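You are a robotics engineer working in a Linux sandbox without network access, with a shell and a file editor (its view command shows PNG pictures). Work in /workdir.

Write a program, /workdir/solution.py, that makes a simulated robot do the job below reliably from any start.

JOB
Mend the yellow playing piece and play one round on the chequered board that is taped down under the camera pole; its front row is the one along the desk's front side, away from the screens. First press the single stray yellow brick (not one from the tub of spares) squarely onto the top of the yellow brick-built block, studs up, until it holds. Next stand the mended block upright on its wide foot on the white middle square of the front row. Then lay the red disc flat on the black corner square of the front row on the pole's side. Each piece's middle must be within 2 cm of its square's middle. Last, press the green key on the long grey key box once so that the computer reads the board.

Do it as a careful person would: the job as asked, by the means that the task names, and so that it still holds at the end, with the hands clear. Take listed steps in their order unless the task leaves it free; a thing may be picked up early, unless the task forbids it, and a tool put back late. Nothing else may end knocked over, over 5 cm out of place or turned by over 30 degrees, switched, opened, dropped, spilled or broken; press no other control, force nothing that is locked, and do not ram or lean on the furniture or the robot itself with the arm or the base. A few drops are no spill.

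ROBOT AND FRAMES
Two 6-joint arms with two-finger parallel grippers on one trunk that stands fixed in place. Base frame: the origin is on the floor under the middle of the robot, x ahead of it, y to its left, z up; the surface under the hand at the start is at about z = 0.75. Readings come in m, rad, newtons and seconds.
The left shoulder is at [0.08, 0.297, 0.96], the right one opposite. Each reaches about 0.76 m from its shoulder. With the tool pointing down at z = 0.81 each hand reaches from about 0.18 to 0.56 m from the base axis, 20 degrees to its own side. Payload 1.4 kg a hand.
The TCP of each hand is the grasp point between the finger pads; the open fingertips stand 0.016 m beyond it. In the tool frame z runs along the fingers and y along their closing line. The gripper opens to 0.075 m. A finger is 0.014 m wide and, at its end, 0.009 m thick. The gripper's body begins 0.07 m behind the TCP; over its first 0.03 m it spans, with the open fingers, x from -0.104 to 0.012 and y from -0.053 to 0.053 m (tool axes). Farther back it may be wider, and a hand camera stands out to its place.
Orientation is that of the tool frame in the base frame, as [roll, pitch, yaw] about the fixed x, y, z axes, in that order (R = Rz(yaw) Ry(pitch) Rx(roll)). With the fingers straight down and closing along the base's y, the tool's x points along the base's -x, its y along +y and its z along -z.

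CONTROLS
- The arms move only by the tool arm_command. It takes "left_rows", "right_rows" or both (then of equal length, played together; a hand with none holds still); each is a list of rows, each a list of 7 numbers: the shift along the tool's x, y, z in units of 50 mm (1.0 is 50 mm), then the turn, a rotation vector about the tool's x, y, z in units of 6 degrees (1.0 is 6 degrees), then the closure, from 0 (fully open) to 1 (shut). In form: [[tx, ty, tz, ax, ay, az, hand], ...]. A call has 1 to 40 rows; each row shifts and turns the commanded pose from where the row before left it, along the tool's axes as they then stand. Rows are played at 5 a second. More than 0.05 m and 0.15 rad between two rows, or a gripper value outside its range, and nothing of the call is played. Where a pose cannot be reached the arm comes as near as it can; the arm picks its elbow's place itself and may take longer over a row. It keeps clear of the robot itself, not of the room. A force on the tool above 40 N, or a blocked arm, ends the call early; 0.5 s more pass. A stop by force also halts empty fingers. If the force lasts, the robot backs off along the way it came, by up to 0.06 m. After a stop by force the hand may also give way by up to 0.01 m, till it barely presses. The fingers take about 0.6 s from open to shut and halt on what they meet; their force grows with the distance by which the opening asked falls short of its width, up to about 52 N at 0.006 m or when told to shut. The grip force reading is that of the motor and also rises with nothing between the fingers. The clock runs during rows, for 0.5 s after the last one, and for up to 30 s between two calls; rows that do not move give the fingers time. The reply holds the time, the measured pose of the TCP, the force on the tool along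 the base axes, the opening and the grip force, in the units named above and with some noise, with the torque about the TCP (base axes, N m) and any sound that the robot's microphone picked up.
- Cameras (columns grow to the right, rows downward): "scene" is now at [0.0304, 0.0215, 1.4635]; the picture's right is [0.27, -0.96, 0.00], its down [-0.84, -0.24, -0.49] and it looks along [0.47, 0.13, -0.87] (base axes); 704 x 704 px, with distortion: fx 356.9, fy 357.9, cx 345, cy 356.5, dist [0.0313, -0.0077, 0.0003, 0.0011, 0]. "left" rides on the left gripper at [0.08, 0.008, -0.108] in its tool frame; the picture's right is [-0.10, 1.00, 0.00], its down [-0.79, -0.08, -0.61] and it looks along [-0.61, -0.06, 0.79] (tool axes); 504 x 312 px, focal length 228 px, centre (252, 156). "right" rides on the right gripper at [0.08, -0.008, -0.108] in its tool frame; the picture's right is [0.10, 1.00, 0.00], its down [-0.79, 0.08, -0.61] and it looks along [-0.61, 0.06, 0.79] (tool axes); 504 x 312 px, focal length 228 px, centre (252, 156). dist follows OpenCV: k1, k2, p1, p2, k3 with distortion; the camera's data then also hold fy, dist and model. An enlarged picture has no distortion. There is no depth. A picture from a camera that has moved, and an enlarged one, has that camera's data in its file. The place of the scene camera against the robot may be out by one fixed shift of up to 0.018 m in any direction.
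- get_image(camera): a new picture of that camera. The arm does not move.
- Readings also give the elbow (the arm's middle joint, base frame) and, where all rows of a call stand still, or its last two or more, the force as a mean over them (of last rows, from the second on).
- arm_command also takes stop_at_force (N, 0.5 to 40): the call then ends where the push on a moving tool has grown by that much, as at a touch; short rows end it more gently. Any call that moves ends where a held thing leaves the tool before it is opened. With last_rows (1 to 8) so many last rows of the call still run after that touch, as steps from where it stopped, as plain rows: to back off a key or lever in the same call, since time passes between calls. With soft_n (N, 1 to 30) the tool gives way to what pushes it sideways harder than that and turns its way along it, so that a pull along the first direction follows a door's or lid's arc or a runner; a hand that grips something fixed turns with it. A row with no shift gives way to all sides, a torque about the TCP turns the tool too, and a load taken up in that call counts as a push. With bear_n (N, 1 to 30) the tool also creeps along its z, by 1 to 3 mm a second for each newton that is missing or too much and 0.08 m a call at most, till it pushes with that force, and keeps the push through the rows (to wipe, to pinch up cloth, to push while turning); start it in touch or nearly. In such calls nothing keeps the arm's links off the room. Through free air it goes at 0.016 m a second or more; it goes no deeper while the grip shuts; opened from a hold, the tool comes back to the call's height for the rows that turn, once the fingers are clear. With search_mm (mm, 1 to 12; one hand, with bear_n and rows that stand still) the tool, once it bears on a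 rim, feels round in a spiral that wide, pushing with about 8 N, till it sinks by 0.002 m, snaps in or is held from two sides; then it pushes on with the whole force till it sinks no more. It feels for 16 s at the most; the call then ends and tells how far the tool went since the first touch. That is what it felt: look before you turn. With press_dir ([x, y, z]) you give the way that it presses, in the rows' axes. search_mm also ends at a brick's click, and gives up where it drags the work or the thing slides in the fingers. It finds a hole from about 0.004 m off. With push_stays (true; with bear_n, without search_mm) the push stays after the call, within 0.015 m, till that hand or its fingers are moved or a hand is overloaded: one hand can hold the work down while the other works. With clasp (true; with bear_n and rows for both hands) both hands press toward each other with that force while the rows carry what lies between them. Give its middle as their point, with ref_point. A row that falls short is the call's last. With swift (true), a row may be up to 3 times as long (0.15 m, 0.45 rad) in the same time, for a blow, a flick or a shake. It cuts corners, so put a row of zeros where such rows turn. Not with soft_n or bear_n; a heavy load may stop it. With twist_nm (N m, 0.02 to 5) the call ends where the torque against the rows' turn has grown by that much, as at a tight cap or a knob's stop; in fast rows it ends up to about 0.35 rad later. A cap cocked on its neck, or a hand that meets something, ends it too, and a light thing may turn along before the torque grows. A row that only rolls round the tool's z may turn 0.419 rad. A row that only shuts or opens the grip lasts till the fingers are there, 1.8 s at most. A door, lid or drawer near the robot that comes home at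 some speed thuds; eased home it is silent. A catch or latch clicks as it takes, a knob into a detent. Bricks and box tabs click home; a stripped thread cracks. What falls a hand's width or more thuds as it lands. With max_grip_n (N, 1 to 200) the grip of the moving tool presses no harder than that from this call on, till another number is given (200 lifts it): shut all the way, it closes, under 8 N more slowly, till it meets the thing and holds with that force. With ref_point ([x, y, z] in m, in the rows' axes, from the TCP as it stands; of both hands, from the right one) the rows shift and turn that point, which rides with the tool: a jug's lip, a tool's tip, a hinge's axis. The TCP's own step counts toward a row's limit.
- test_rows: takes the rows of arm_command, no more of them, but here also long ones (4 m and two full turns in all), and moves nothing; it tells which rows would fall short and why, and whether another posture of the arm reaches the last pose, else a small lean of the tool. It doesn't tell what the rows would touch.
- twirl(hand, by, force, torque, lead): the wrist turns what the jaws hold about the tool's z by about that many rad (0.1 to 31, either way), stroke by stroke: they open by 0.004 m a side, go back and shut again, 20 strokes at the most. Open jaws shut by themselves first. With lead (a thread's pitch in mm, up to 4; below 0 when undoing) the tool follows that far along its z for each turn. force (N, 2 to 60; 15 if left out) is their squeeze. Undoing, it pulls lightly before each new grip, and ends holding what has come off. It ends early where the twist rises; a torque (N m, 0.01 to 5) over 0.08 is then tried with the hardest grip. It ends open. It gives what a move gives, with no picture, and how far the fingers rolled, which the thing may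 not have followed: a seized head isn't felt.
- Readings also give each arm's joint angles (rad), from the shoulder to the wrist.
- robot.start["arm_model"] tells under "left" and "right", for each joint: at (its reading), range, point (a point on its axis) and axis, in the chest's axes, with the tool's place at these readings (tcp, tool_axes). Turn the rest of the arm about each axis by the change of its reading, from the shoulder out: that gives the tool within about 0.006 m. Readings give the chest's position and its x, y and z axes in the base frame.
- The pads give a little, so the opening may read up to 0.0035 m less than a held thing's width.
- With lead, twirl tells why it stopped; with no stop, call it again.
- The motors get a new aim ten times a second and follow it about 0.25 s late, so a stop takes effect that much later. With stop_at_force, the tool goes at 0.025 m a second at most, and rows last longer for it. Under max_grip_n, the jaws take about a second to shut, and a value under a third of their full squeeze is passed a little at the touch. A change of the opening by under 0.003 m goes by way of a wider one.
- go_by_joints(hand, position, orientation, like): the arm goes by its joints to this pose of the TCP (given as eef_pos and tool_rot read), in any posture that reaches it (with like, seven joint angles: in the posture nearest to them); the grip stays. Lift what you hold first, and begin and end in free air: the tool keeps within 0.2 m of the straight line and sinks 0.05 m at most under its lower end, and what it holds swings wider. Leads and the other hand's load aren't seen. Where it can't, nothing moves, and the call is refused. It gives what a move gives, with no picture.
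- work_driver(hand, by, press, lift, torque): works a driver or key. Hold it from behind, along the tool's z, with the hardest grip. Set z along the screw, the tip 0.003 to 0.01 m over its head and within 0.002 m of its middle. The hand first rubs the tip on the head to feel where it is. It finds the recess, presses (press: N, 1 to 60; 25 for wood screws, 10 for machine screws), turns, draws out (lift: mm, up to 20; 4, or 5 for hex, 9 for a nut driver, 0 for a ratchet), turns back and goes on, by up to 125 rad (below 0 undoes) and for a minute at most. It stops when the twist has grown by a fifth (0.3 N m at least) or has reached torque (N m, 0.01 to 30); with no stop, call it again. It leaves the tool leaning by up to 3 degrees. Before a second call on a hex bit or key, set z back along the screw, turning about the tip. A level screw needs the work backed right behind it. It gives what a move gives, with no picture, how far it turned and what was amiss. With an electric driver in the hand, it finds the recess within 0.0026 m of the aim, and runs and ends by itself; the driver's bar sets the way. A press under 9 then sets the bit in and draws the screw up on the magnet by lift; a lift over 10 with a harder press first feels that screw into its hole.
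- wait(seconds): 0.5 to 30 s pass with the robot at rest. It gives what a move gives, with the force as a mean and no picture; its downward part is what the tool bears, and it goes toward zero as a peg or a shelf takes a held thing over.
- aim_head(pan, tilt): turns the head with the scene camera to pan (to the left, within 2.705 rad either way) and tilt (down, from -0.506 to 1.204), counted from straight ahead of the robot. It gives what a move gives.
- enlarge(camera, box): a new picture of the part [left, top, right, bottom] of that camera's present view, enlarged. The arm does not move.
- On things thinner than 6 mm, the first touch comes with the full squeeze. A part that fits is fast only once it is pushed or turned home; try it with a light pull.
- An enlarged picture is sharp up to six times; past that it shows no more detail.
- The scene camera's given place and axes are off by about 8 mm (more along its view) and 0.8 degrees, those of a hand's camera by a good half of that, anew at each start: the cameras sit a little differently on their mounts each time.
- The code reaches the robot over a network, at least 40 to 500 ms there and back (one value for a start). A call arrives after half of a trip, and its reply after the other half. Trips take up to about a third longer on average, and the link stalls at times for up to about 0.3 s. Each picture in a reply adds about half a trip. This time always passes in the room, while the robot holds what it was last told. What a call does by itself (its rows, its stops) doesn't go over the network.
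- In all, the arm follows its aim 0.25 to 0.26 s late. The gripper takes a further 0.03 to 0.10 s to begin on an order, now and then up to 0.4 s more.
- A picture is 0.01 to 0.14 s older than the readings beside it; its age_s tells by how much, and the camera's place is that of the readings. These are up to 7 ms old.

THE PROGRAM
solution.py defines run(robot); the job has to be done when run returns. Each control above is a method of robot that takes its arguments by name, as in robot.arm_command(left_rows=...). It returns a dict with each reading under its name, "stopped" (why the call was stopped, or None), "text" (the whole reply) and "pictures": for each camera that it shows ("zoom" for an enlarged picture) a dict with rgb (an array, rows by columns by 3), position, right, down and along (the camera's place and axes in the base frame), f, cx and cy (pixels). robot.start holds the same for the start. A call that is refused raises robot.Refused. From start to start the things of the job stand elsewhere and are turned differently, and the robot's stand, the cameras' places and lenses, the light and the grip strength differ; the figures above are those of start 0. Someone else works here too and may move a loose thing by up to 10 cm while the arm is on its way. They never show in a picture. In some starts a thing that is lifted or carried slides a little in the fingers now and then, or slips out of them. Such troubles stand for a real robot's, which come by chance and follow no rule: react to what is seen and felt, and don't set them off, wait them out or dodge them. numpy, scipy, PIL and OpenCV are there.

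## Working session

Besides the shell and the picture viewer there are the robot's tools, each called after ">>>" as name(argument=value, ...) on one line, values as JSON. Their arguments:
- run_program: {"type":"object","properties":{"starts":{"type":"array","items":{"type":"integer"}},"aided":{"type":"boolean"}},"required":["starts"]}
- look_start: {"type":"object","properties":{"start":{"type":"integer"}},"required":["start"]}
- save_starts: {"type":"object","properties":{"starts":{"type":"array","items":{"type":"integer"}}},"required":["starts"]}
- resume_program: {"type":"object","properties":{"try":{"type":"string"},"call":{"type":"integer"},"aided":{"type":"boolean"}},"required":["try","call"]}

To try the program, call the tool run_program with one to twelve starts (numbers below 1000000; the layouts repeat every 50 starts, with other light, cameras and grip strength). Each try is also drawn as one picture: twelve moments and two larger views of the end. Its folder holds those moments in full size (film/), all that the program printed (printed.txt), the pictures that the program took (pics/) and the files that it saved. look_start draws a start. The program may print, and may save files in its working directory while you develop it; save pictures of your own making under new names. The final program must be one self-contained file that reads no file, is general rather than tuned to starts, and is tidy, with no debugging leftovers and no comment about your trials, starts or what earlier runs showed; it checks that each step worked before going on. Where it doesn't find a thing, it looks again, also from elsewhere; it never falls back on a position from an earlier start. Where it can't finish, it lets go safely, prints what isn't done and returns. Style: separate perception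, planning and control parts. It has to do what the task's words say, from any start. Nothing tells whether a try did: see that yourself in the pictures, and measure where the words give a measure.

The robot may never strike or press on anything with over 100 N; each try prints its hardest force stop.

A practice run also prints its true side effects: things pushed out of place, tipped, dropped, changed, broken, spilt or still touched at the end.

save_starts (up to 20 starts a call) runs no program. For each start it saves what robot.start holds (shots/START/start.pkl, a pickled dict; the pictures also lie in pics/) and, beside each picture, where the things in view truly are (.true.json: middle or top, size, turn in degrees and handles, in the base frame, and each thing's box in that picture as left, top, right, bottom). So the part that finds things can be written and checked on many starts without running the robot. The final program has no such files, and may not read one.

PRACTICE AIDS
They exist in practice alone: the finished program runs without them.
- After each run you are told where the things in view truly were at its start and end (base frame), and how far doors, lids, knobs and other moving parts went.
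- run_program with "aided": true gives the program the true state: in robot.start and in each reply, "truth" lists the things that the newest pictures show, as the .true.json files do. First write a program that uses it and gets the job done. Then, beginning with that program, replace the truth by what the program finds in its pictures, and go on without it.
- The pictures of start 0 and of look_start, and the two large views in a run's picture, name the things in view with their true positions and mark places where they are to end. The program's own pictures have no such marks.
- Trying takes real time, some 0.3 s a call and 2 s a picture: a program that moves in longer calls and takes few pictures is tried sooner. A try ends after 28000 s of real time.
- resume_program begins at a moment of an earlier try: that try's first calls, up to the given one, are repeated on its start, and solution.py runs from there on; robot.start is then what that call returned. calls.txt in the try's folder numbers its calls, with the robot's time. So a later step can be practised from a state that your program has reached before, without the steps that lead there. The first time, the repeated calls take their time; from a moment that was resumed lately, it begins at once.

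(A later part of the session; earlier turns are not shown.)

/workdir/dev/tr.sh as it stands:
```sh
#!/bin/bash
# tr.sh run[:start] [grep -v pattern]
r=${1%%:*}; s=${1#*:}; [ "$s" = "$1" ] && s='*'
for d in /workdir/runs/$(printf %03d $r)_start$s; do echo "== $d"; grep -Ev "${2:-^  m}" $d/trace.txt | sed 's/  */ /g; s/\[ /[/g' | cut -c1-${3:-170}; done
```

>>> run_program(starts=[2,3,4,1])

```text
start 2: the program ran to its end; ended at 1453 s after 743 calls; force stops 0; side effects: block/foot was pushed out of place; block/foot came off; block/foot is still touched; picture: runs/023_start2/film.png
truly, at the start (base frame, m): middle brick middle [0.187, 0.055, 0.774], turned 100.0 degrees; block middle [0.195, 0.056, 0.755], turned 100.0 degrees; front centre square top [0.529, 0.113, 0.753], turned -90.0 degrees; disc middle [0.338, -0.135, 0.753], turned 99.0 degrees; front right square top [0.529, 0.055, 0.753], turned -90.0 degrees; read key middle [0.549, -0.194, 0.782], slid to -0.0 (shut 0.0, open 0.002); top brick middle [0.32, 0.18, 0.755], turned -90.0 degrees; hint key middle [0.549, -0.228, 0.781], slid to -0.0 (shut 0.0, open 0.002); new key middle [0.549, -0.262, 0.781], slid to -0.0 (shut 0.0, open 0.002); key box middle [0.545, -0.27, 0.765], turned -90.0 degrees; save key middle [0.549, -0.296, 0.781], slid to -0.0 (shut 0.0, open 0.002); level dial middle [0.547, -0.34, 0.788], turned to 0.0 degrees (shut 0.0, open 70.0); white wire middle [0.55, 0.451, 0.754]; camera shutter middle [0.573, 0.091, 1.225], slid to 0.022 (shut 0.0, open 0.022); red wire middle [0.589, 0.468, 0.754]; camera lead middle [0.709, -0.176, 1.079]
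truly, at the end (base frame, m): middle brick middle [0.321, 0.057, 0.774], turned 32.0 degrees; block middle [0.325, 0.051, 0.755], turned 32.0 degrees; front centre square top [0.529, 0.113, 0.753], turned -90.0 degrees; disc middle [0.338, -0.135, 0.753], turned 99.0 degrees; front right square top [0.529, 0.055, 0.753], turned -90.0 degrees; read key middle [0.549, -0.194, 0.782], slid to -0.0 (shut 0.0, open 0.002); top brick middle [0.31, 0.18, 0.755], turned -88.0 degrees; level dial middle [0.547, -0.34, 0.788], turned to 0.0 degrees (shut 0.0, open 70.0); save key middle [0.549, -0.296, 0.781], slid to -0.0 (shut 0.0, open 0.002); new key middle [0.549, -0.262, 0.781], slid to -0.0 (shut 0.0, open 0.002); key box middle [0.545, -0.27, 0.765], turned -90.0 degrees; hint key middle [0.549, -0.228, 0.781], slid to -0.0 (shut 0.0, open 0.002); white wire middle [0.55, 0.451, 0.754]; piece tray middle [0.575, -0.485, 0.761], turned -90.0 degrees; lower brick middle [0.321, 0.057, 0.764], turned 32.0 degrees; red wire middle [0.589, 0.468, 0.754]
truly, parts that move: read key slides from 0 (shut) to 2 (open) mm: -0 at the start, -0 to -0 on the way, -0 at the end; hint key slides from 0 (shut) to 2 (open) mm: -0 at the start, -0 to -0 on the way, -0 at the end; new key slides from 0 (shut) to 2 (open) mm: -0 at the start, -0 to -0 on the way, -0 at the end; save key slides from 0 (shut) to 2 (open) mm: -0 at the start, -0 to -0 on the way, -0 at the end; level dial turns from 0 (shut) to 70 (open) degrees: 0 at the start, 0 to 0 on the way, 0 at the end; camera shutter slides from 0 (shut) to 22 (open) mm: 22 at the start, 22 to 22 on the way, 22 at the end
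Setback: the block is not where it was
Setback: the block is not where it was
Setback: the block is not where it was
Setback: the block is not where it was
Setback: the block is not where it was
Setback: the left arm cannot go there
t607 rise<pick_up pop, thud, thud 
Setback: not all of the pieces were found
Setback: not all of the pieces were found
Setback: not all of the pieces were found
Setback: not all of the pieces were found
Setback: not all of the pieces were found
Setback: not all of the pieces were found
Setback: not all of the pieces were found
Setback: not all of the pieces were found
Setback: not all of the pieces were found
Not done: press the brick onto the block; stand the block on its square; lay the disc on its square; press the green key

start 3: the program ran to its end; ended at 341 s after 233 calls; force stops 0; side effects: none; picture: runs/023_start3/film.png
truly, at the start (base frame, m): middle brick middle [0.264, 0.198, 0.774], turned -85.0 degrees; block middle [0.256, 0.197, 0.755], turned -85.0 degrees; front centre square top [0.529, 0.163, 0.753], turned -90.0 degrees; disc middle [0.29, -0.208, 0.753], turned -113.0 degrees; front right square top [0.529, 0.105, 0.753], turned -90.0 degrees; read key middle [0.549, -0.144, 0.782], slid to -0.0 (shut 0.0, open 0.002); lower brick middle [0.264, 0.198, 0.764], turned -85.0 degrees; top brick middle [0.32, 0.23, 0.755], turned -90.0 degrees; foot brick middle [0.272, 0.199, 0.755], turned -85.0 degrees; camera shutter middle [0.573, 0.141, 1.225], slid to 0.022 (shut 0.0, open 0.022); hint key middle [0.549, -0.178, 0.781], slid to -0.0 (shut 0.0, open 0.002); new key middle [0.549, -0.212, 0.781], slid to -0.0 (shut 0.0, open 0.002); key box middle [0.545, -0.22, 0.765], turned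 -90.0 degrees; save key middle [0.549, -0.246, 0.781], slid to -0.0 (shut 0.0, open 0.002); level dial middle [0.547, -0.29, 0.788], turned to 0.0 degrees (shut 0.0, open 70.0); white wire middle [0.55, 0.5, 0.754]
truly, at the end (base frame, m): middle brick middle [0.528, 0.175, 0.777], turned -120.0 degrees; block middle [0.521, 0.179, 0.758], turned -120.0 degrees; front centre square top [0.529, 0.163, 0.753], turned -90.0 degrees; disc middle [0.531, 0.107, 0.756], turned -28.0 degrees; front right square top [0.529, 0.105, 0.753], turned -90.0 degrees; read key middle [0.549, -0.144, 0.782], slid to -0.0 (shut 0.0, open 0.002); level dial middle [0.547, -0.29, 0.788], turned to 0.0 degrees (shut 0.0, open 70.0); save key middle [0.549, -0.246, 0.781], slid to -0.0 (shut 0.0, open 0.002); white wire middle [0.55, 0.5, 0.754]; top brick middle [0.528, 0.175, 0.787], turned -120.0 degrees; new key middle [0.549, -0.212, 0.781], slid to -0.0 (shut 0.0, open 0.002); key box middle [0.545, -0.22, 0.765], turned -90.0 degrees; piece tray middle [0.575, -0.435, 0.761], turned -90.0 degrees; lower brick middle [0.528, 0.175, 0.768], turned -120.0 degrees; hint key middle [0.549, -0.178, 0.781], slid to -0.0 (shut 0.0, open 0.002); foot brick middle [0.535, 0.171, 0.758], turned -120.0 degrees
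truly, parts that move: read key slides from 0 (shut) to 2 (open) mm: -0 at the start, -0 to 1.5 on the way, -0 at the end; camera shutter slides from 0 (shut) to 22 (open) mm: 22 at the start, 22 to 22 on the way, 22 at the end; hint key slides from 0 (shut) to 2 (open) mm: -0 at the start, -0 to -0 on the way, -0 at the end; new key slides from 0 (shut) to 2 (open) mm: -0 at the start, -0 to -0 on the way, -0 at the end; save key slides from 0 (shut) to 2 (open) mm: -0 at the start, -0 to -0 on the way, -0 at the end; level dial turns from 0 (shut) to 70 (open) degrees: 0 at the start, 0 to 0 on the way, 0 at the end
t154 press<press snap 
t322 sink<touch_down click 
All steps are done.

start 4: the program ran to its end; ended at 456 s after 270 calls; force stops 0; side effects: none; picture: runs/023_start4/film.png
truly, at the start (base frame, m): middle brick middle [0.322, -0.004, 0.774], turned 64.0 degrees; block middle [0.329, -0.008, 0.755], turned 64.0 degrees; front centre square top [0.579, 0.163, 0.753], turned -90.0 degrees; disc middle [0.386, -0.008, 0.753], turned 102.0 degrees; front right square top [0.579, 0.105, 0.753], turned -90.0 degrees; read key middle [0.599, -0.144, 0.782], slid to -0.0 (shut 0.0, open 0.002); lower brick middle [0.322, -0.004, 0.764], turned 64.0 degrees; top brick middle [0.37, 0.23, 0.755], turned -90.0 degrees; foot brick middle [0.315, -0.001, 0.755], turned 64.0 degrees; hint key middle [0.599, -0.178, 0.781], slid to -0.0 (shut 0.0, open 0.002); new key middle [0.599, -0.212, 0.781], slid to -0.0 (shut 0.0, open 0.002); key box middle [0.595, -0.22, 0.765], turned -90.0 degrees; save key middle [0.599, -0.246, 0.781], slid to -0.0 (shut 0.0, open 0.002); level dial middle [0.597, -0.29, 0.788], turned to 0.0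 degrees (shut 0.0, open 70.0); camera shutter middle [0.623, 0.141, 1.225], slid to 0.022 (shut 0.0, open 0.022)
truly, at the end (base frame, m): middle brick middle [0.577, 0.166, 0.777], turned 165.0 degrees; block middle [0.579, 0.174, 0.758], turned 165.0 degrees; front centre square top [0.579, 0.163, 0.753], turned -90.0 degrees; disc middle [0.581, 0.101, 0.756], turned 150.0 degrees; front right square top [0.579, 0.105, 0.753], turned -90.0 degrees; read key middle [0.599, -0.144, 0.782], slid to -0.0 (shut 0.0, open 0.002); level dial middle [0.597, -0.29, 0.788], turned to 0.0 degrees (shut 0.0, open 70.0); save key middle [0.599, -0.246, 0.781], slid to -0.0 (shut 0.0, open 0.002); new key middle [0.599, -0.212, 0.781], slid to -0.0 (shut 0.0, open 0.002); key box middle [0.595, -0.22, 0.765], turned -90.0 degrees; white wire middle [0.6, 0.5, 0.754]; piece tray middle [0.625, -0.435, 0.761], turned -90.0 degrees; top brick middle [0.577, 0.166, 0.787], turned -15.0 degrees; hint key middle [0.599, -0.178, 0.781], slid to -0.0 (shut 0.0, open 0.002); lower brick middle [0.577, 0.166, 0.768], turned 165.0 degrees; foot brick middle [0.575, 0.159, 0.758], turned 165.0 degrees
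truly, parts that move: read key slides from 0 (shut) to 2 (open) mm: -0 at the start, -0 to 1.5 on the way, -0 at the end; hint key slides from 0 (shut) to 2 (open) mm: -0 at the start, -0 to -0 on the way, -0 at the end; new key slides from 0 (shut) to 2 (open) mm: -0 at the start, -0 to -0 on the way, -0 at the end; save key slides from 0 (shut) to 2 (open) mm: -0 at the start, -0 to -0 on the way, -0 at the end; level dial turns from 0 (shut) to 70 (open) degrees: 0 at the start, 0 to 0 on the way, 0 at the end; camera shutter slides from 0 (shut) to 22 (open) mm: 22 at the start, 22 to 22 on the way, 22 at the end; upright monitor power key slides from 0 (shut) to 2 (open) mm: -0 at the start, -0 to -0 on the way, -0 at the end; brighter key slides from 0 (shut) to 2 (open) mm: -0 at the start, -0 to -0 on the way, -0 at the end
t133 press<press snap 
Setback: the hand camera does not see the board
t435 sink<touch_down click 
All steps are done.

start 1: the program ran to its end; ended at 319 s after 180 calls; force stops 0; side effects: none; picture: runs/023_start1/film.png
truly, at the start (base frame, m): middle brick middle [0.368, 0.158, 0.774], turned -154.0 degrees; block middle [0.365, 0.165, 0.755], turned -154.0 degrees; front centre square top [0.479, 0.163, 0.753], turned -90.0 degrees; disc middle [0.221, -0.052, 0.753], turned -60.0 degrees; front right square top [0.479, 0.105, 0.753], turned -90.0 degrees; read key middle [0.499, -0.144, 0.782], slid to -0.0 (shut 0.0, open 0.002); top brick middle [0.27, 0.23, 0.755], turned -90.0 degrees; lower brick middle [0.368, 0.158, 0.764], turned -154.0 degrees; foot brick middle [0.372, 0.151, 0.755], turned -154.0 degrees; white wire middle [0.5, 0.5, 0.754]; red wire middle [0.539, 0.518, 0.754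]; new key middle [0.499, -0.212, 0.781], slid to -0.0 (shut 0.0, open 0.002); blue data plug middle [0.619, 0.459, 0.758], turned -62.0 degrees; camera shutter middle [0.523, 0.141, 1.225], slid to 0.022 (shut 0.0, open 0.022); key box middle [0.495, -0.22, 0.765], turned -90.0 degrees; save key middle [0.499, -0.246, 0.781], slid to -0.0 (shut 0.0, open 0.002)
truly, at the end (base frame, m): middle brick middle [0.477, 0.165, 0.777], turned -105.0 degrees; block middle [0.469, 0.167, 0.758], turned -105.0 degrees; front centre square top [0.479, 0.163, 0.753], turned -90.0 degrees; disc middle [0.477, 0.093, 0.756], turned -111.0 degrees; front right square top [0.479, 0.105, 0.753], turned -90.0 degrees; read key middle [0.499, -0.144, 0.782], slid to -0.0 (shut 0.0, open 0.002); level dial middle [0.497, -0.29, 0.788], turned to 0.0 degrees (shut 0.0, open 70.0); save key middle [0.499, -0.246, 0.781], slid to -0.0 (shut 0.0, open 0.002); white wire middle [0.5, 0.5, 0.754]; piece tray middle [0.525, -0.435, 0.761], turned -90.0 degrees; new key middle [0.499, -0.212, 0.781], slid to -0.0 (shut 0.0, open 0.002); key box middle [0.495, -0.22, 0.765], turned -90.0 degrees; top brick middle [0.477, 0.165, 0.787], turned 75.0 degrees; hint key middle [0.499, -0.178, 0.781], slid to -0.0 (shut 0.0, open 0.002); lower brick middle [0.477, 0.165, 0.768], turned -105.0 degrees; red wire middle [0.539, 0.518, 0.754]
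truly, parts that move: read key slides from 0 (shut) to 2 (open) mm: -0 at the start, -0 to 1.5 on the way, -0 at the end; new key slides from 0 (shut) to 2 (open) mm: -0 at the start, -0 to -0 on the way, -0 at the end; camera shutter slides from 0 (shut) to 22 (open) mm: 22 at the start, 22 to 22 on the way, 22 at the end; save key slides from 0 (shut) to 2 (open) mm: -0 at the start, -0 to -0 on the way, -0 at the end; level dial turns from 0 (shut) to 70 (open) degrees: 0 at the start, 0 to 0 on the way, 0 at the end; hint key slides from 0 (shut) to 2 (open) mm: -0 at the start, -0 to -0 on the way, -0 at the end
t97 press<press snap 
t297 sink<touch_down click 
All steps are done.
```

```bash
cd /workdir; dev/tr.sh 23:2 | head -150
```

```text
== /workdir/runs/023_start2
calibrate_mount [83.4 8.3 -106.2]
calibrate_mount [78.3 -5.9 -106.7]
 p1 find_taped_board board BOARD 0.92 [568.6 111.3 743.7 0.3 0.7 -0.4]
is_taped True
 p3 find_green_key edges KEYS 0.52 [688.4 -377.3 822. 1.2 5.5 80.1]
 p4 find_green_key edges KEYS 0.85 [537.2 -199.1 775.2 -1.2 2.1 -91.4]
facing_front [575.9 107.9 753. 0. 0. -0.4]
find_pole [-0. -146. -0.]
 p7 find_pieces e136 o0.90 up1.0 BRICK 0.76 [310.5 178.1 743.2 0. 0. 89.9]
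 p7 find_pieces BLOCK NONE ['0.37', '0.61', '0.30', '0.31']
 p7 find_pieces MENDED NONE ['0.32', '0.38', '0.32', '0.27']
 p8 find_pieces DISC NONE []
 p9 find_pieces e73 o0.94 up1.0 DISC 0.89 [319.8 -135. 759.1 -0. -0. 0. ]
find_pieces brick [307.9 176.5 750. -0. 0. 89.9]; disc [323.4 -136.8 750. -0. 0. 0. ]
 p11 find_pieces BRICK NONE ['0.66', '0.59', '0.58', '0.50']
 p11 find_pieces e202 o0.91 up1.0 BLOCK 0.66 [194.2 67.9 744.5 2.3 2.8 106.5]
 p11 find_pieces MENDED NONE ['0.43', '0.51', '0.48', '0.46']
find_pieces block [196.7 72.6 750. 0. 0. 106.5]
plan_transfer left m1.09 w32 lean-25 goal [196.7 72.6 778.8 0. 0. 106.5]
 p13 sight_piece e93 o0.90 up1.0 BRICK 0.67 [313.8 191.5 758.9 7. 3. 95.8]
 p14 track_piece e109 o0.91 up1.0 BRICK 0.75 [319.2 186. 756. 4.4 4.3 95. ]
 p15 track_piece e110 o0.91 up1.0 BRICK 0.76 [318.8 185. 758.1 5.2 3.9 94.8]
 p16 track_piece e112 o0.91 up1.0 BRICK 0.77 [320. 184.4 757.6 5.6 3.8 94.8]
 p17 gauge_hold edges BRICK 0.78 [317.6 186. 792.3 5.7 4.5 94.8]
gauge_hold [3.8 -0.1 -20.6 0. -25. 90. ]
 p18 gauge_hold edges BRICK 0.72 [208.1 78.3 799.4 1.3 -5.6 106.3]
 p18 gauge_hold edges BRICK 0.72 [206.8 78.5 800.6 2.2 1. 106.6]
gauge_hold [5.6 -0.4 -21.4 -0. -30.2 90. ]
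 p20 sight_piece e208 o0.88 up1.0 BLOCK 0.68 [185.5 66.9 754.8 5.6 4.6 105.7]
 p21 gauge_hold edges BRICK 0.66 [188.4 61.7 794.5 6.1 5.1 106. ]
 p21 gauge_hold edges BRICK 0.66 [188.4 61.7 794.5 6.1 5.1 106. ]
gauge_hold [5.9 -0.2 -22. 0. -30. 90. ]
 p22 track_piece e87 o0.81 up1.0 BLOCK 0.63 [186.6 69.3 757. 7.6 2.1 104.8]
 p23 track_piece e105 o0.83 up1.0 BLOCK 0.68 [187.7 69.3 755.7 7.8 -2.2 104.8]
 p24 track_piece e97 o0.81 up1.0 BLOCK 0.70 [188.8 70.1 751. 7.5 -6. 104.9]
 p25 track_piece BLOCK NONE []
PRINT Setback: the block is not where it was
 p27 find_pieces e122 o0.94 up1.0 BRICK 0.73 [305.6 177.8 744.5 0. -0. 90.3]
 p27 find_pieces BLOCK NONE ['0.35', '0.61', '0.31', '0.27']
 p27 find_pieces MENDED NONE ['0.33', '0.40', '0.27', '0.30']
 p28 find_pieces DISC NONE []
 p29 find_pieces e72 o0.97 up1.0 DISC 0.89 [319.8 -135. 759.1 -0. -0. -0.1]
find_pieces brick [303.5 176.4 750. -0. 0. 90.3]; disc [323.4 -136.8 750. -0. 0. -0.1]
 p31 find_pieces BRICK NONE ['0.60', '0.66', '0.50', '0.58']
 p31 find_pieces e201 o0.91 up1.0 BLOCK 0.67 [193.5 68. 744.9 2.5 2.9 106.3]
 p31 find_pieces MENDED NONE ['0.38', '0.51', '0.46', '0.50']
find_pieces block [195.9 72.3 750. 0. 0. 106.4]
plan_transfer left m0.99 w32 lean-25 goal [195.9 72.3 778.8 0. 0. 106.4]
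 p33 sight_piece e97 o0.90 up1.0 BRICK 0.69 [309.6 191.6 758.5 5.9 3. 96.1]
 p34 track_piece e110 o0.89 up1.0 BRICK 0.75 [314.7 185.8 756.6 5.1 3.6 95.4]
 p35 track_piece e108 o0.90 up1.0 BRICK 0.75 [314.4 184.9 757.8 4.7 3.7 95.4]
 p36 track_piece e116 o0.91 up1.0 BRICK 0.77 [315.6 184.3 757.5 5.4 3.6 95.4]
 p37 gauge_hold edges BRICK 0.78 [313.3 186.2 791.7 5.5 4.5 96.2]
gauge_hold [4.3 -0.2 -19.3 -0. -24.8 90. ]
 p38 gauge_hold edges BRICK 0.72 [206.2 78.3 802.5 1.1 0.9 106.8]
 p38 gauge_hold edges BRICK 0.72 [206.2 78.3 802.5 1.1 0.9 106.8]
gauge_hold [4.4 -0.2 -19.4 0. -24.4 90. ]
 p40 sight_piece e208 o0.90 up1.0 BLOCK 0.67 [185.6 67.4 754.9 5.5 4. 105.3]
 p41 gauge_hold edges BRICK 0.65 [188.3 65.6 794.5 10.6 -0. 105.6]
 p41 gauge_hold edges BRICK 0.65 [188.3 65.6 794.5 10.6 -0. 105.6]
gauge_hold [5.7 0.2 -19.2 0. -29.3 90. ]
 p42 track_piece e91 o0.75 up1.0 BLOCK 0.69 [187.5 69.6 756.3 4.8 -2.9 104.9]
 p43 track_piece BLOCK NONE []
PRINT Setback: the block is not where it was
 p45 find_pieces e124 o0.94 up1.0 BRICK 0.73 [303.8 177.8 743.1 0. -0. 91.2]
 p45 find_pieces BLOCK NONE ['0.37', '0.33', '0.28', '0.31']
 p45 find_pieces MENDED NONE ['0.34', '0.39', '0.29', '0.31']
 p46 find_pieces DISC NONE []
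 p47 find_pieces e72 o0.97 up1.0 DISC 0.89 [319.8 -135. 759. -0. -0. -0.1]
find_pieces brick [301.2 176.1 750. -0. -0. 91.2]; disc [323.4 -136.8 750. -0. -0. -0.1]
 p49 find_pieces BRICK NONE ['0.53', '0.60', '0.58', '0.66']
 p49 find_pieces e203 o0.91 up1.0 BLOCK 0.66 [193.4 67.8 744.8 2.4 3. 106.3]
 p49 find_pieces MENDED NONE ['0.37', '0.50', '0.57', '0.44']
find_pieces block [195.9 72.2 750. 0. 0. 106.3]
plan_transfer left m0.89 w32 lean-25 goal [195.9 72.2 778.8 0. 0. 106.3]
 p51 sight_piece e97 o0.88 up1.0 BRICK 0.69 [307.1 191. 758.6 5.9 3.1 97.1]
 p52 track_piece e107 o0.88 up1.0 BRICK 0.74 [312.3 185.3 756.5 5. 3.7 96.4]
 p53 track_piece e120 o0.90 up1.0 BRICK 0.76 [312.4 185.2 758. 7.6 4.1 96.4]
 p54 track_piece e111 o0.90 up1.0 BRICK 0.75 [313.3 184.1 757.3 5.2 3.8 96.3]
 p55 gauge_hold edges BRICK 0.79 [311.1 185.8 791.1 5.6 4.7 96.9]
gauge_hold [3.8 -0.2 -19.6 0. -24.6 90. ]
 p56 gauge_hold edges BRICK 0.73 [207.8 78. 800.4 1.5 0.8 107.1]
 p56 gauge_hold edges BRICK 0.72 [207.8 78. 800.4 1.5 0.8 107.1]
gauge_hold [3.9 -0.2 -19.7 0. -24.4 90. ]
 p58 sight_piece e201 o0.90 up1.0 BLOCK 0.67 [185.4 66.9 755.8 4.5 4.2 105.6]
 p59 gauge_hold edges BRICK 0.63 [188.1 61.9 799.7 6.6 4.6 105.2]
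 p59 gauge_hold edges BRICK 0.63 [188.1 61.9 799.7 6.6 4.6 105.2]
gauge_hold [3.3 0. -18.4 0. -25.1 90. ]
 p60 track_piece e80 o0.71 up1.0 BLOCK 0.69 [187.1 69.7 756.8 4.3 -2. 105. ]
 p61 track_piece BLOCK NONE []
PRINT Setback: the block is not where it was
 p63 find_pieces e120 o0.92 up1.0 BRICK 0.73 [302.4 178.6 744.1 0. -0. 91.1]
 p63 find_pieces BLOCK NONE ['0.38', '0.29', '0.42', '0.27']
 p63 find_pieces MENDED NONE ['0.33', '0.37', '0.27', '0.30']
 p64 find_pieces DISC NONE []
 p65 find_pieces e73 o0.94 up1.0 DISC 0.89 [319.9 -135.1 758.9 -0. -0. -0. ]
find_pieces brick [300.2 177.1 750. -0. -0. 91.1]; disc [323.4 -136.8 750. -0. 0. -0. ]
 p67 find_pieces BRICK NONE ['0.60', '0.65', '0.64', '0.56']
 p67 find_pieces e201 o0.89 up1.0 BLOCK 0.66 [192.9 67.3 744.4 2.5 3. 106.3]
 p67 find_pieces MENDED NONE ['0.47', '0.38', '0.51', '0.47']
find_pieces block [195.6 72.1 750. 0. 0. 106.4]
plan_transfer left m0.79 w32 lean-25 goal [195.6 72.1 778.8 0. 0. 106.4]
 p69 sight_piece e98 o0.89 up1.0 BRICK 0.69 [306.3 191.3 758.7 5.3 2.9 96.9]
 p70 track_piece e102 o0.88 up1.0 BRICK 0.72 [311.3 186.7 756.5 5.1 3.7 96.3]
 p71 track_piece e107 o0.89 up1.0 BRICK 0.75 [311.3 185.9 757.5 5.1 3.8 96.2]
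 p72 track_piece e116 o0.91 up1.0 BRICK 0.77 [312. 184.9 757.2 5.3 3.7 96.3]
 p73 gauge_hold edges BRICK 0.78 [311.6 186.9 790.6 6.4 4.8 96.9]
gauge_hold [4.2 -0.1 -19.5 0. -24.3 90. ]
 p74 gauge_hold edges BRICK 0.72 [209.5 77.2 802.7 1.9 0.8 107.1]
 p74 gauge_hold edges BRICK 0.73 [209.5 77.3 802.8 1.9 0.8 107.1]
gauge_hold [4.4 -0.2 -19.8 0. -24.2 90. ]
 p76 sight_piece e222 o0.92 up1.0 BLOCK 0.69 [185.4 67. 756.1 4.1 4.1 105.2]
 p77 gauge_hold edges BRICK 0.68 [188.6 63.3 796.8 5.9 4.7 105.7]
 p77 gauge_hold edges BRICK 0.68 [188.6 63.3 796.8 5.9 4.7 105.7]
gauge_hold [4.2 -0.1 -19.6 0. -24.3 90. ]
 p78 track_piece e116 o0.78 up1.0 BLOCK 0.72 [187.1 70. 756.3 8.6 -1.2 105.2]
 p79 track_piece BLOCK NONE []
PRINT Setback: the block is not where it was
 p81 find_pieces e118 o0.91 up1.0 BRICK 0.72 [302.4 178.3 744.8 0. -0. 91.2]
 p81 find_pieces BLOCK NONE ['0.35', '0.31', '0.42', '0.28']
 p81 find_pieces MENDED NONE ['0.32', '0.36', '0.31', '0.27']
 p82 find_pieces DISC NONE []
 p83 find_pieces e73 o0.94 up1.0 DISC 0.89 [319.9 -135.1 759. -0. -0. -0.1]
find_pieces brick [300.4 177. 750. -0. 0. 91.2]; disc [323.5 -136.8 750. -0. 0. -0.1]
 p85 find_pieces BRICK NONE ['0.58', '0.54', '0.66', '0.58']
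 p85 find_pieces e194 o0.91 up1.0 BLOCK 0.65 [193.4 67.2 744.4 2.5 2.9 106.3]
 p85 find_pieces MENDED NONE ['0.49', '0.44', '0.40', '0.51']
find_pieces block [196. 72. 750. 0. 0. 106.4]
plan_transfer left m0.79 w32 lean-25 goal [196. 72. 778.8 0. 0. 106.4]
 p87 sight_piece e103 o0.88 up1.0 BRICK 0.70 [306.8 191.2 758.1 4.5 2.9 96.9]
 p88 track_piece e122 o0.90 up1.0 BRICK 0.76 [311.4 186.3 756.6 5.2 3.7 96.6]
 p89 track_piece e103 o0.89 up1.0 BRICK 0.74 [311.5 185.7 757.6 5.3 3.8 96.4]
 p90 track_piece e114 o0.91 up1.0 BRICK 0.76 [312.5 184.6 757.2 5.4 3.9 96.4]
 p91 gauge_hold edges BRICK 0.78 [310.5 187.7 790.7 6. 4.8 97.4]
gauge_hold [3.2 -0.1 -19.9 0. -24.5 90. ]
 p92 gauge_hold edges BRICK 0.74 [211.3 78.5 800.8 1.3 0.7 107.7]
 p92 gauge_hold edges BRICK 0.74 [211.3 78.5 800.8 1.3 0.7 107.7]
gauge_hold [3.4 -0.2 -20. 0. -24.3 90. ]
 p94 sight_piece e221 o0.91 up1.0 BLOCK 0.67 [185.3 66.6 754.8 5.2 5.2 104.9]
 p95 gauge_hold edges BRICK 0.65 [189.6 63.1 796.6 8.3 -0.8 104.9]
 p95 gauge_hold edges BRICK 0.65 [189.6 63.2 796.8 8.8 -0.7 105. ]
gauge_hold [4.3 -0.2 -18.9 0. -30.3 90. ]
 p96 track_piece e188 o0.86 up1.0 BLOCK 0.75 [186. 69.7 755.3 6.8 4.2 105.1]
 p97 track_piece e101 o0.70 up1.0 BLOCK 0.68 [183.3 69.4 756.6 2.7 3.7 105.9]
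 p98 track_piece e156 o0.80 up1.0 BLOCK 0.74 [181.9 68.8 756.5 6.4 4.2 98. ]
 p99 track_piece e149 o0.80 up1.0 BLOCK 0.73 [181.5 67.8 758.1 3.8 4.8 104.3]
 p100 track_piece e147 o0.74 up1.0 BLOCK 0.77 [178.5 67.9 758. 3.8 9. 104.2]
 p101 gauge_seat edges BRICK 0.61 [182.5 66.5 782.7 6.8 5.9 104.9]
 p101 gauge_seat e153 o0.81 up1.0 BLOCK 0.71 [179.5 69.2 756.8 7.3 4.2 103.3]
```

View /workdir/runs/023_start2/film.png

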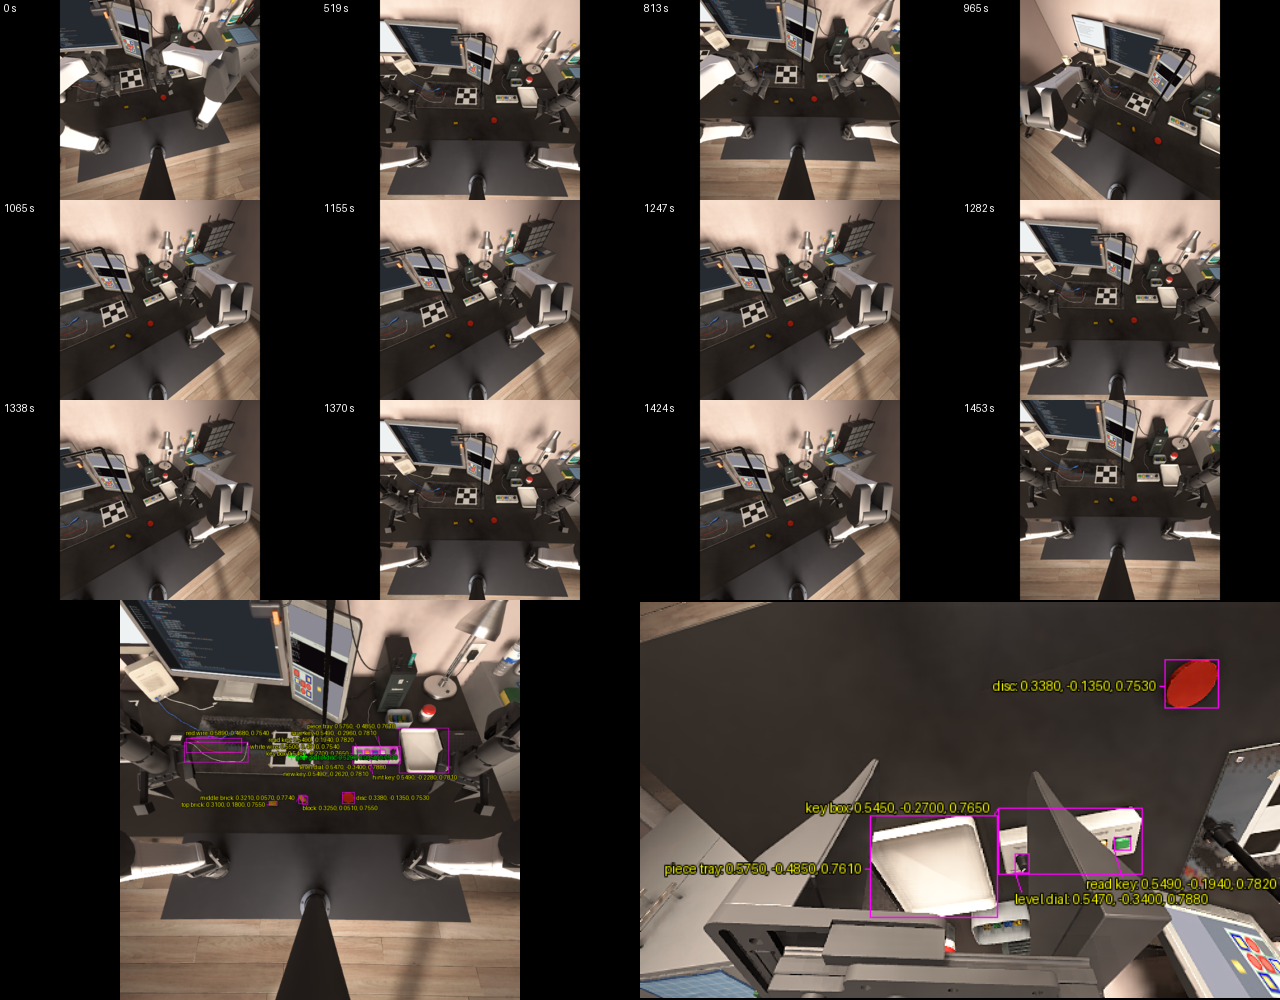

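```bash
cd /workdir; dev/tr.sh 23:2 'zzzz' 200 | awk '/p101 gauge_seat edges/{f=1} f' | grep -v "^ m.*\(travel\|run_in\)" | head -70; python3 dev/w.py 23:2 11,18,20,21,22,23,24,25,43,98,101,102 3 0.85
```

```text
 p101 gauge_seat edges BRICK 0.61 [182.5 66.5 782.7 6.8 5.9 104.9]
 p101 gauge_seat e153 o0.81 up1.0 BLOCK 0.71 [179.5 69.2 756.8 7.3 4.2 103.3]
gauge_seat [0.6 -1.1 -2.6 1.7 0.1 1.6]
 m295 l rise<seat_brick t478 [192.1 69.1 811.8] lag [-1.3 -2.8 4.4] F-2.2 op30.1 
 p102 gauge_hold edges BRICK 0.68 [182.6 68.5 793.6 3. 12.9 105.4]
 p102 gauge_hold edges BRICK 0.69 [182.6 68.4 793.7 2.7 13.1 105.5]
gauge_hold [3.4 -0.1 -20.2 0. -24.1 90. ]
 p103 track_piece e105 o0.75 up1.0 BLOCK 0.73 [178. 71.4 757.8 6.5 5. 99.5]
 p104 track_piece BLOCK NONE []
PRINT Setback: the block is not where it was
 m300 l rise<put_back t483 [189.6 68.1 828.2] lag [-2. -1.4 5.5] F-2.9 op30.1 
 m305 l sink<touch_down t494 [317.7 183. 796.2] lag [-4.1 -0.9 -1.7] F1.2 op30.1 
 m306 l sink<touch_down t495 [318.4 182.8 794.1] lag [-4.8 -0.7 -1.6] F2.1 op30.1 
 m307 l sink<touch_down t496 [318. 183.1 792.7] lag [-4.4 -1. -2.2] F2.2 op30.1 
 m308 l sink<touch_down t497 [318.4 183.1 790.3] lag [-4.8 -1. -1.8] F1.8 op30.1 
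 m309 l sink<touch_down t499 [317.7 183.2 788.8] lag [-4.1 -1.1 -2.3] F1.8 op30.1 
 m310 l sink<touch_down t500 [317.4 183.2 786.2] lag [-3.8 -1.1 -1.7] F1.6 op30.1 
 m311 l sink<touch_down t501 [317.9 183.1 785.2] lag [-4.3 -1. -2.7] F1.5 op30.1 
 m312 l sink<touch_down t502 [317.8 183.6 783.1] lag [-4.2 -1.5 -2.6] F1.6 op30.1 
 m313 l sink<touch_down t504 [317.3 183.2 780.9] lag [-3.7 -1.1 -2.4] F1.8 op30.1 
 m314 l sink<touch_down t505 [317. 183.4 779.5] lag [-3.4 -1.3 -3. ] F2.3 op30.1 
 m315 l sink<touch_down t506 [316.4 183.6 777.1] lag [-2.8 -1.5 -2.6] F1.8 op30.1 
 m316 l sink<touch_down t507 [317. 183.4 776.2] lag [-3.4 -1.3 -3.7] F2.7 op30.1 
 m317 l sink<touch_down t509 [316.9 183.3 776.1] lag [-3.3 -1.2 -5.6] F3.3 op30.1 
 m318 l sink<touch_down t510 [316.9 183.4 776.2] lag [-3.3 -1.3 -2.2] F1.5 op30.1 
 m319 l set_opening<release t511 [316.5 183.4 775.3] lag [-2.9 -1.3 -1.3] F1.8 op38.7 
 m320 l rise<release t513 [315.3 185.5 834. ] lag [1.2 -2.1 6.3] F-2.6 op38.7 
 p106 find_pieces e130 o0.92 up1.0 BRICK 0.75 [300.5 178.3 743.1 0. -0. 91.5]
 p106 find_pieces BLOCK NONE ['0.39', '0.31', '0.30', '0.30']
 p106 find_pieces MENDED NONE ['0.33', '0.38', '0.29', '0.31']
 p107 find_pieces DISC NONE []
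 p108 find_pieces e73 o0.94 up1.0 DISC 0.89 [319.8 -135.1 759.1 -0. -0. 0.1]
find_pieces brick [297.9 176.6 750. 0. 0. 91.5]; disc [323.4 -136.8 750. -0. 0. 0.1]
 p110 find_pieces BRICK NONE ['0.55', '0.59', '0.66', '0.54']
 p110 find_pieces e170 o0.90 up1.0 BLOCK 0.62 [183. 69.2 744.7 3.1 2.8 101.4]
 p110 find_pieces MENDED NONE ['0.51', '0.48', '0.46', '0.49']
find_pieces block [185.7 73.5 750. 0. 0. 101.4]
plan_transfer left m0.41 w32 lean-30 goal [185.7 73.5 778.8 0. 0. 101.4]
plan_transfer left m0.38 w32 lean-30 goal [325.6 59.5 750. -0. 0. 150. ]
plan_transfer left m1.16 w16 lean0 goal [325.9 109.5 750. -0. 0. -150. ]
 p112 sight_piece e121 o0.78 up1.0 BLOCK 0.62 [173.6 73.5 759.2 4.6 3.9 100.2]
 m334 l pick_up<pick_up t547 [184.8 72.7 848.6] lag [-5.1 -0.9 0.6] F0.6 op46.2 
PRINT Setback: the left arm cannot go there
 p114 find_pieces e130 o0.90 up1.0 BRICK 0.75 [300.6 178.4 742.7 0. -0. 91.5]
 p114 find_pieces BLOCK NONE ['0.40', '0.32', '0.27', '0.29']
 p114 find_pieces MENDED NONE ['0.33', '0.38', '0.30', '0.30']
 p115 find_pieces DISC NONE []
 p116 find_pieces e73 o0.94 up1.0 DISC 0.89 [319.8 -135.1 759.1 -0. -0. 0.1]
find_pieces brick [297.9 176.6 750. -0. -0. 91.5]; disc [323.4 -136.8 750. -0. -0. 0.1]
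 p118 find_pieces BRICK NONE ['0.56', '0.53', '0.66', '0.53']
 p118 find_pieces e179 o0.91 up1.0 BLOCK 0.63 [182.8 68.6 744.1 2.5 2. 101.8]
 p118 find_pieces MENDED NONE ['0.47', '0.51', '0.44', '0.49']
find_pieces block [185.5 73.5 750. 0. 0. 101.8]
plan_transfer left m0.38 w32 lean-30 goal [185.5 73.5 778.8 0. 0. 101.8]
plan_transfer right m0.33 w32 lean-30 goal [325.6 59.5 750. -0. 0. 30. ]
plan_transfer left m1.16 w16 lean0 goal [325.9 109.5 750. -0. 0. -150. ]
 p120 sight_piece e112 o0.83 up1.0 BLOCK 0.68 [175. 54.8 760.1 -1.4 1.3 93.9]
 m350 r pick_up<pick_up t592 [179.9 54.3 845.3] lag [-0.2 1.5 5. ] F-1.0 op45.8 
 p121 track_piece e143 o0.80 up1.0 BLOCK 0.71 [175.1 56.3 758.2 -1.5 1.1 94.1]
 m355 r sink<pick_up t601 [180.3 57. 789.8] lag [-2.8 -3.2 -10.2] F1.7 op45.8 
 p122 track_piece e135 o0.80 up1.0 BLOCK 0.70 [175.1 57.4 757.5 -1.6 0.8 94. ]
 m357 r sink<pick_up t602 [180.3 57.1 788.1] lag [-2.8 -3.3 -10.5] F2.0 op45.8 
 m358 r set_opening<pick_up t605 [180.3 57.4 787.6] lag [-2.8 -3.6 -10. ] F1.2 op31.4 
 m359 r rise<pick_up t607 [180.9 56. 824.8] lag [-0.6 1.4 2.8] F-2.9 op31.4 pop, thud, thud
 p123 gauge_hold edges BLOCK 0.60 [175.7 54.5 793.8 -2.3 0.9 94.2]
 p123 gauge_hold edges BLOCK 0.62 [175.7 54.5 793.8 -1.3 1. 94.2]
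gauge_hold [11.9 -0.2 -29.1 -0. -29.4 90. ]
 p124 gauge_hold edges BLOCK 0.56 [325.9 59.6 783.4 -0.6 0.4 31.1]
 p124 gauge_hold edges BLOCK 0.56 [325.9 59.6 783.4 -0.6 0.4 31.1]
gauge_hold [11.6 -0.5 -28.6 -0. -29.5 90. ]
```

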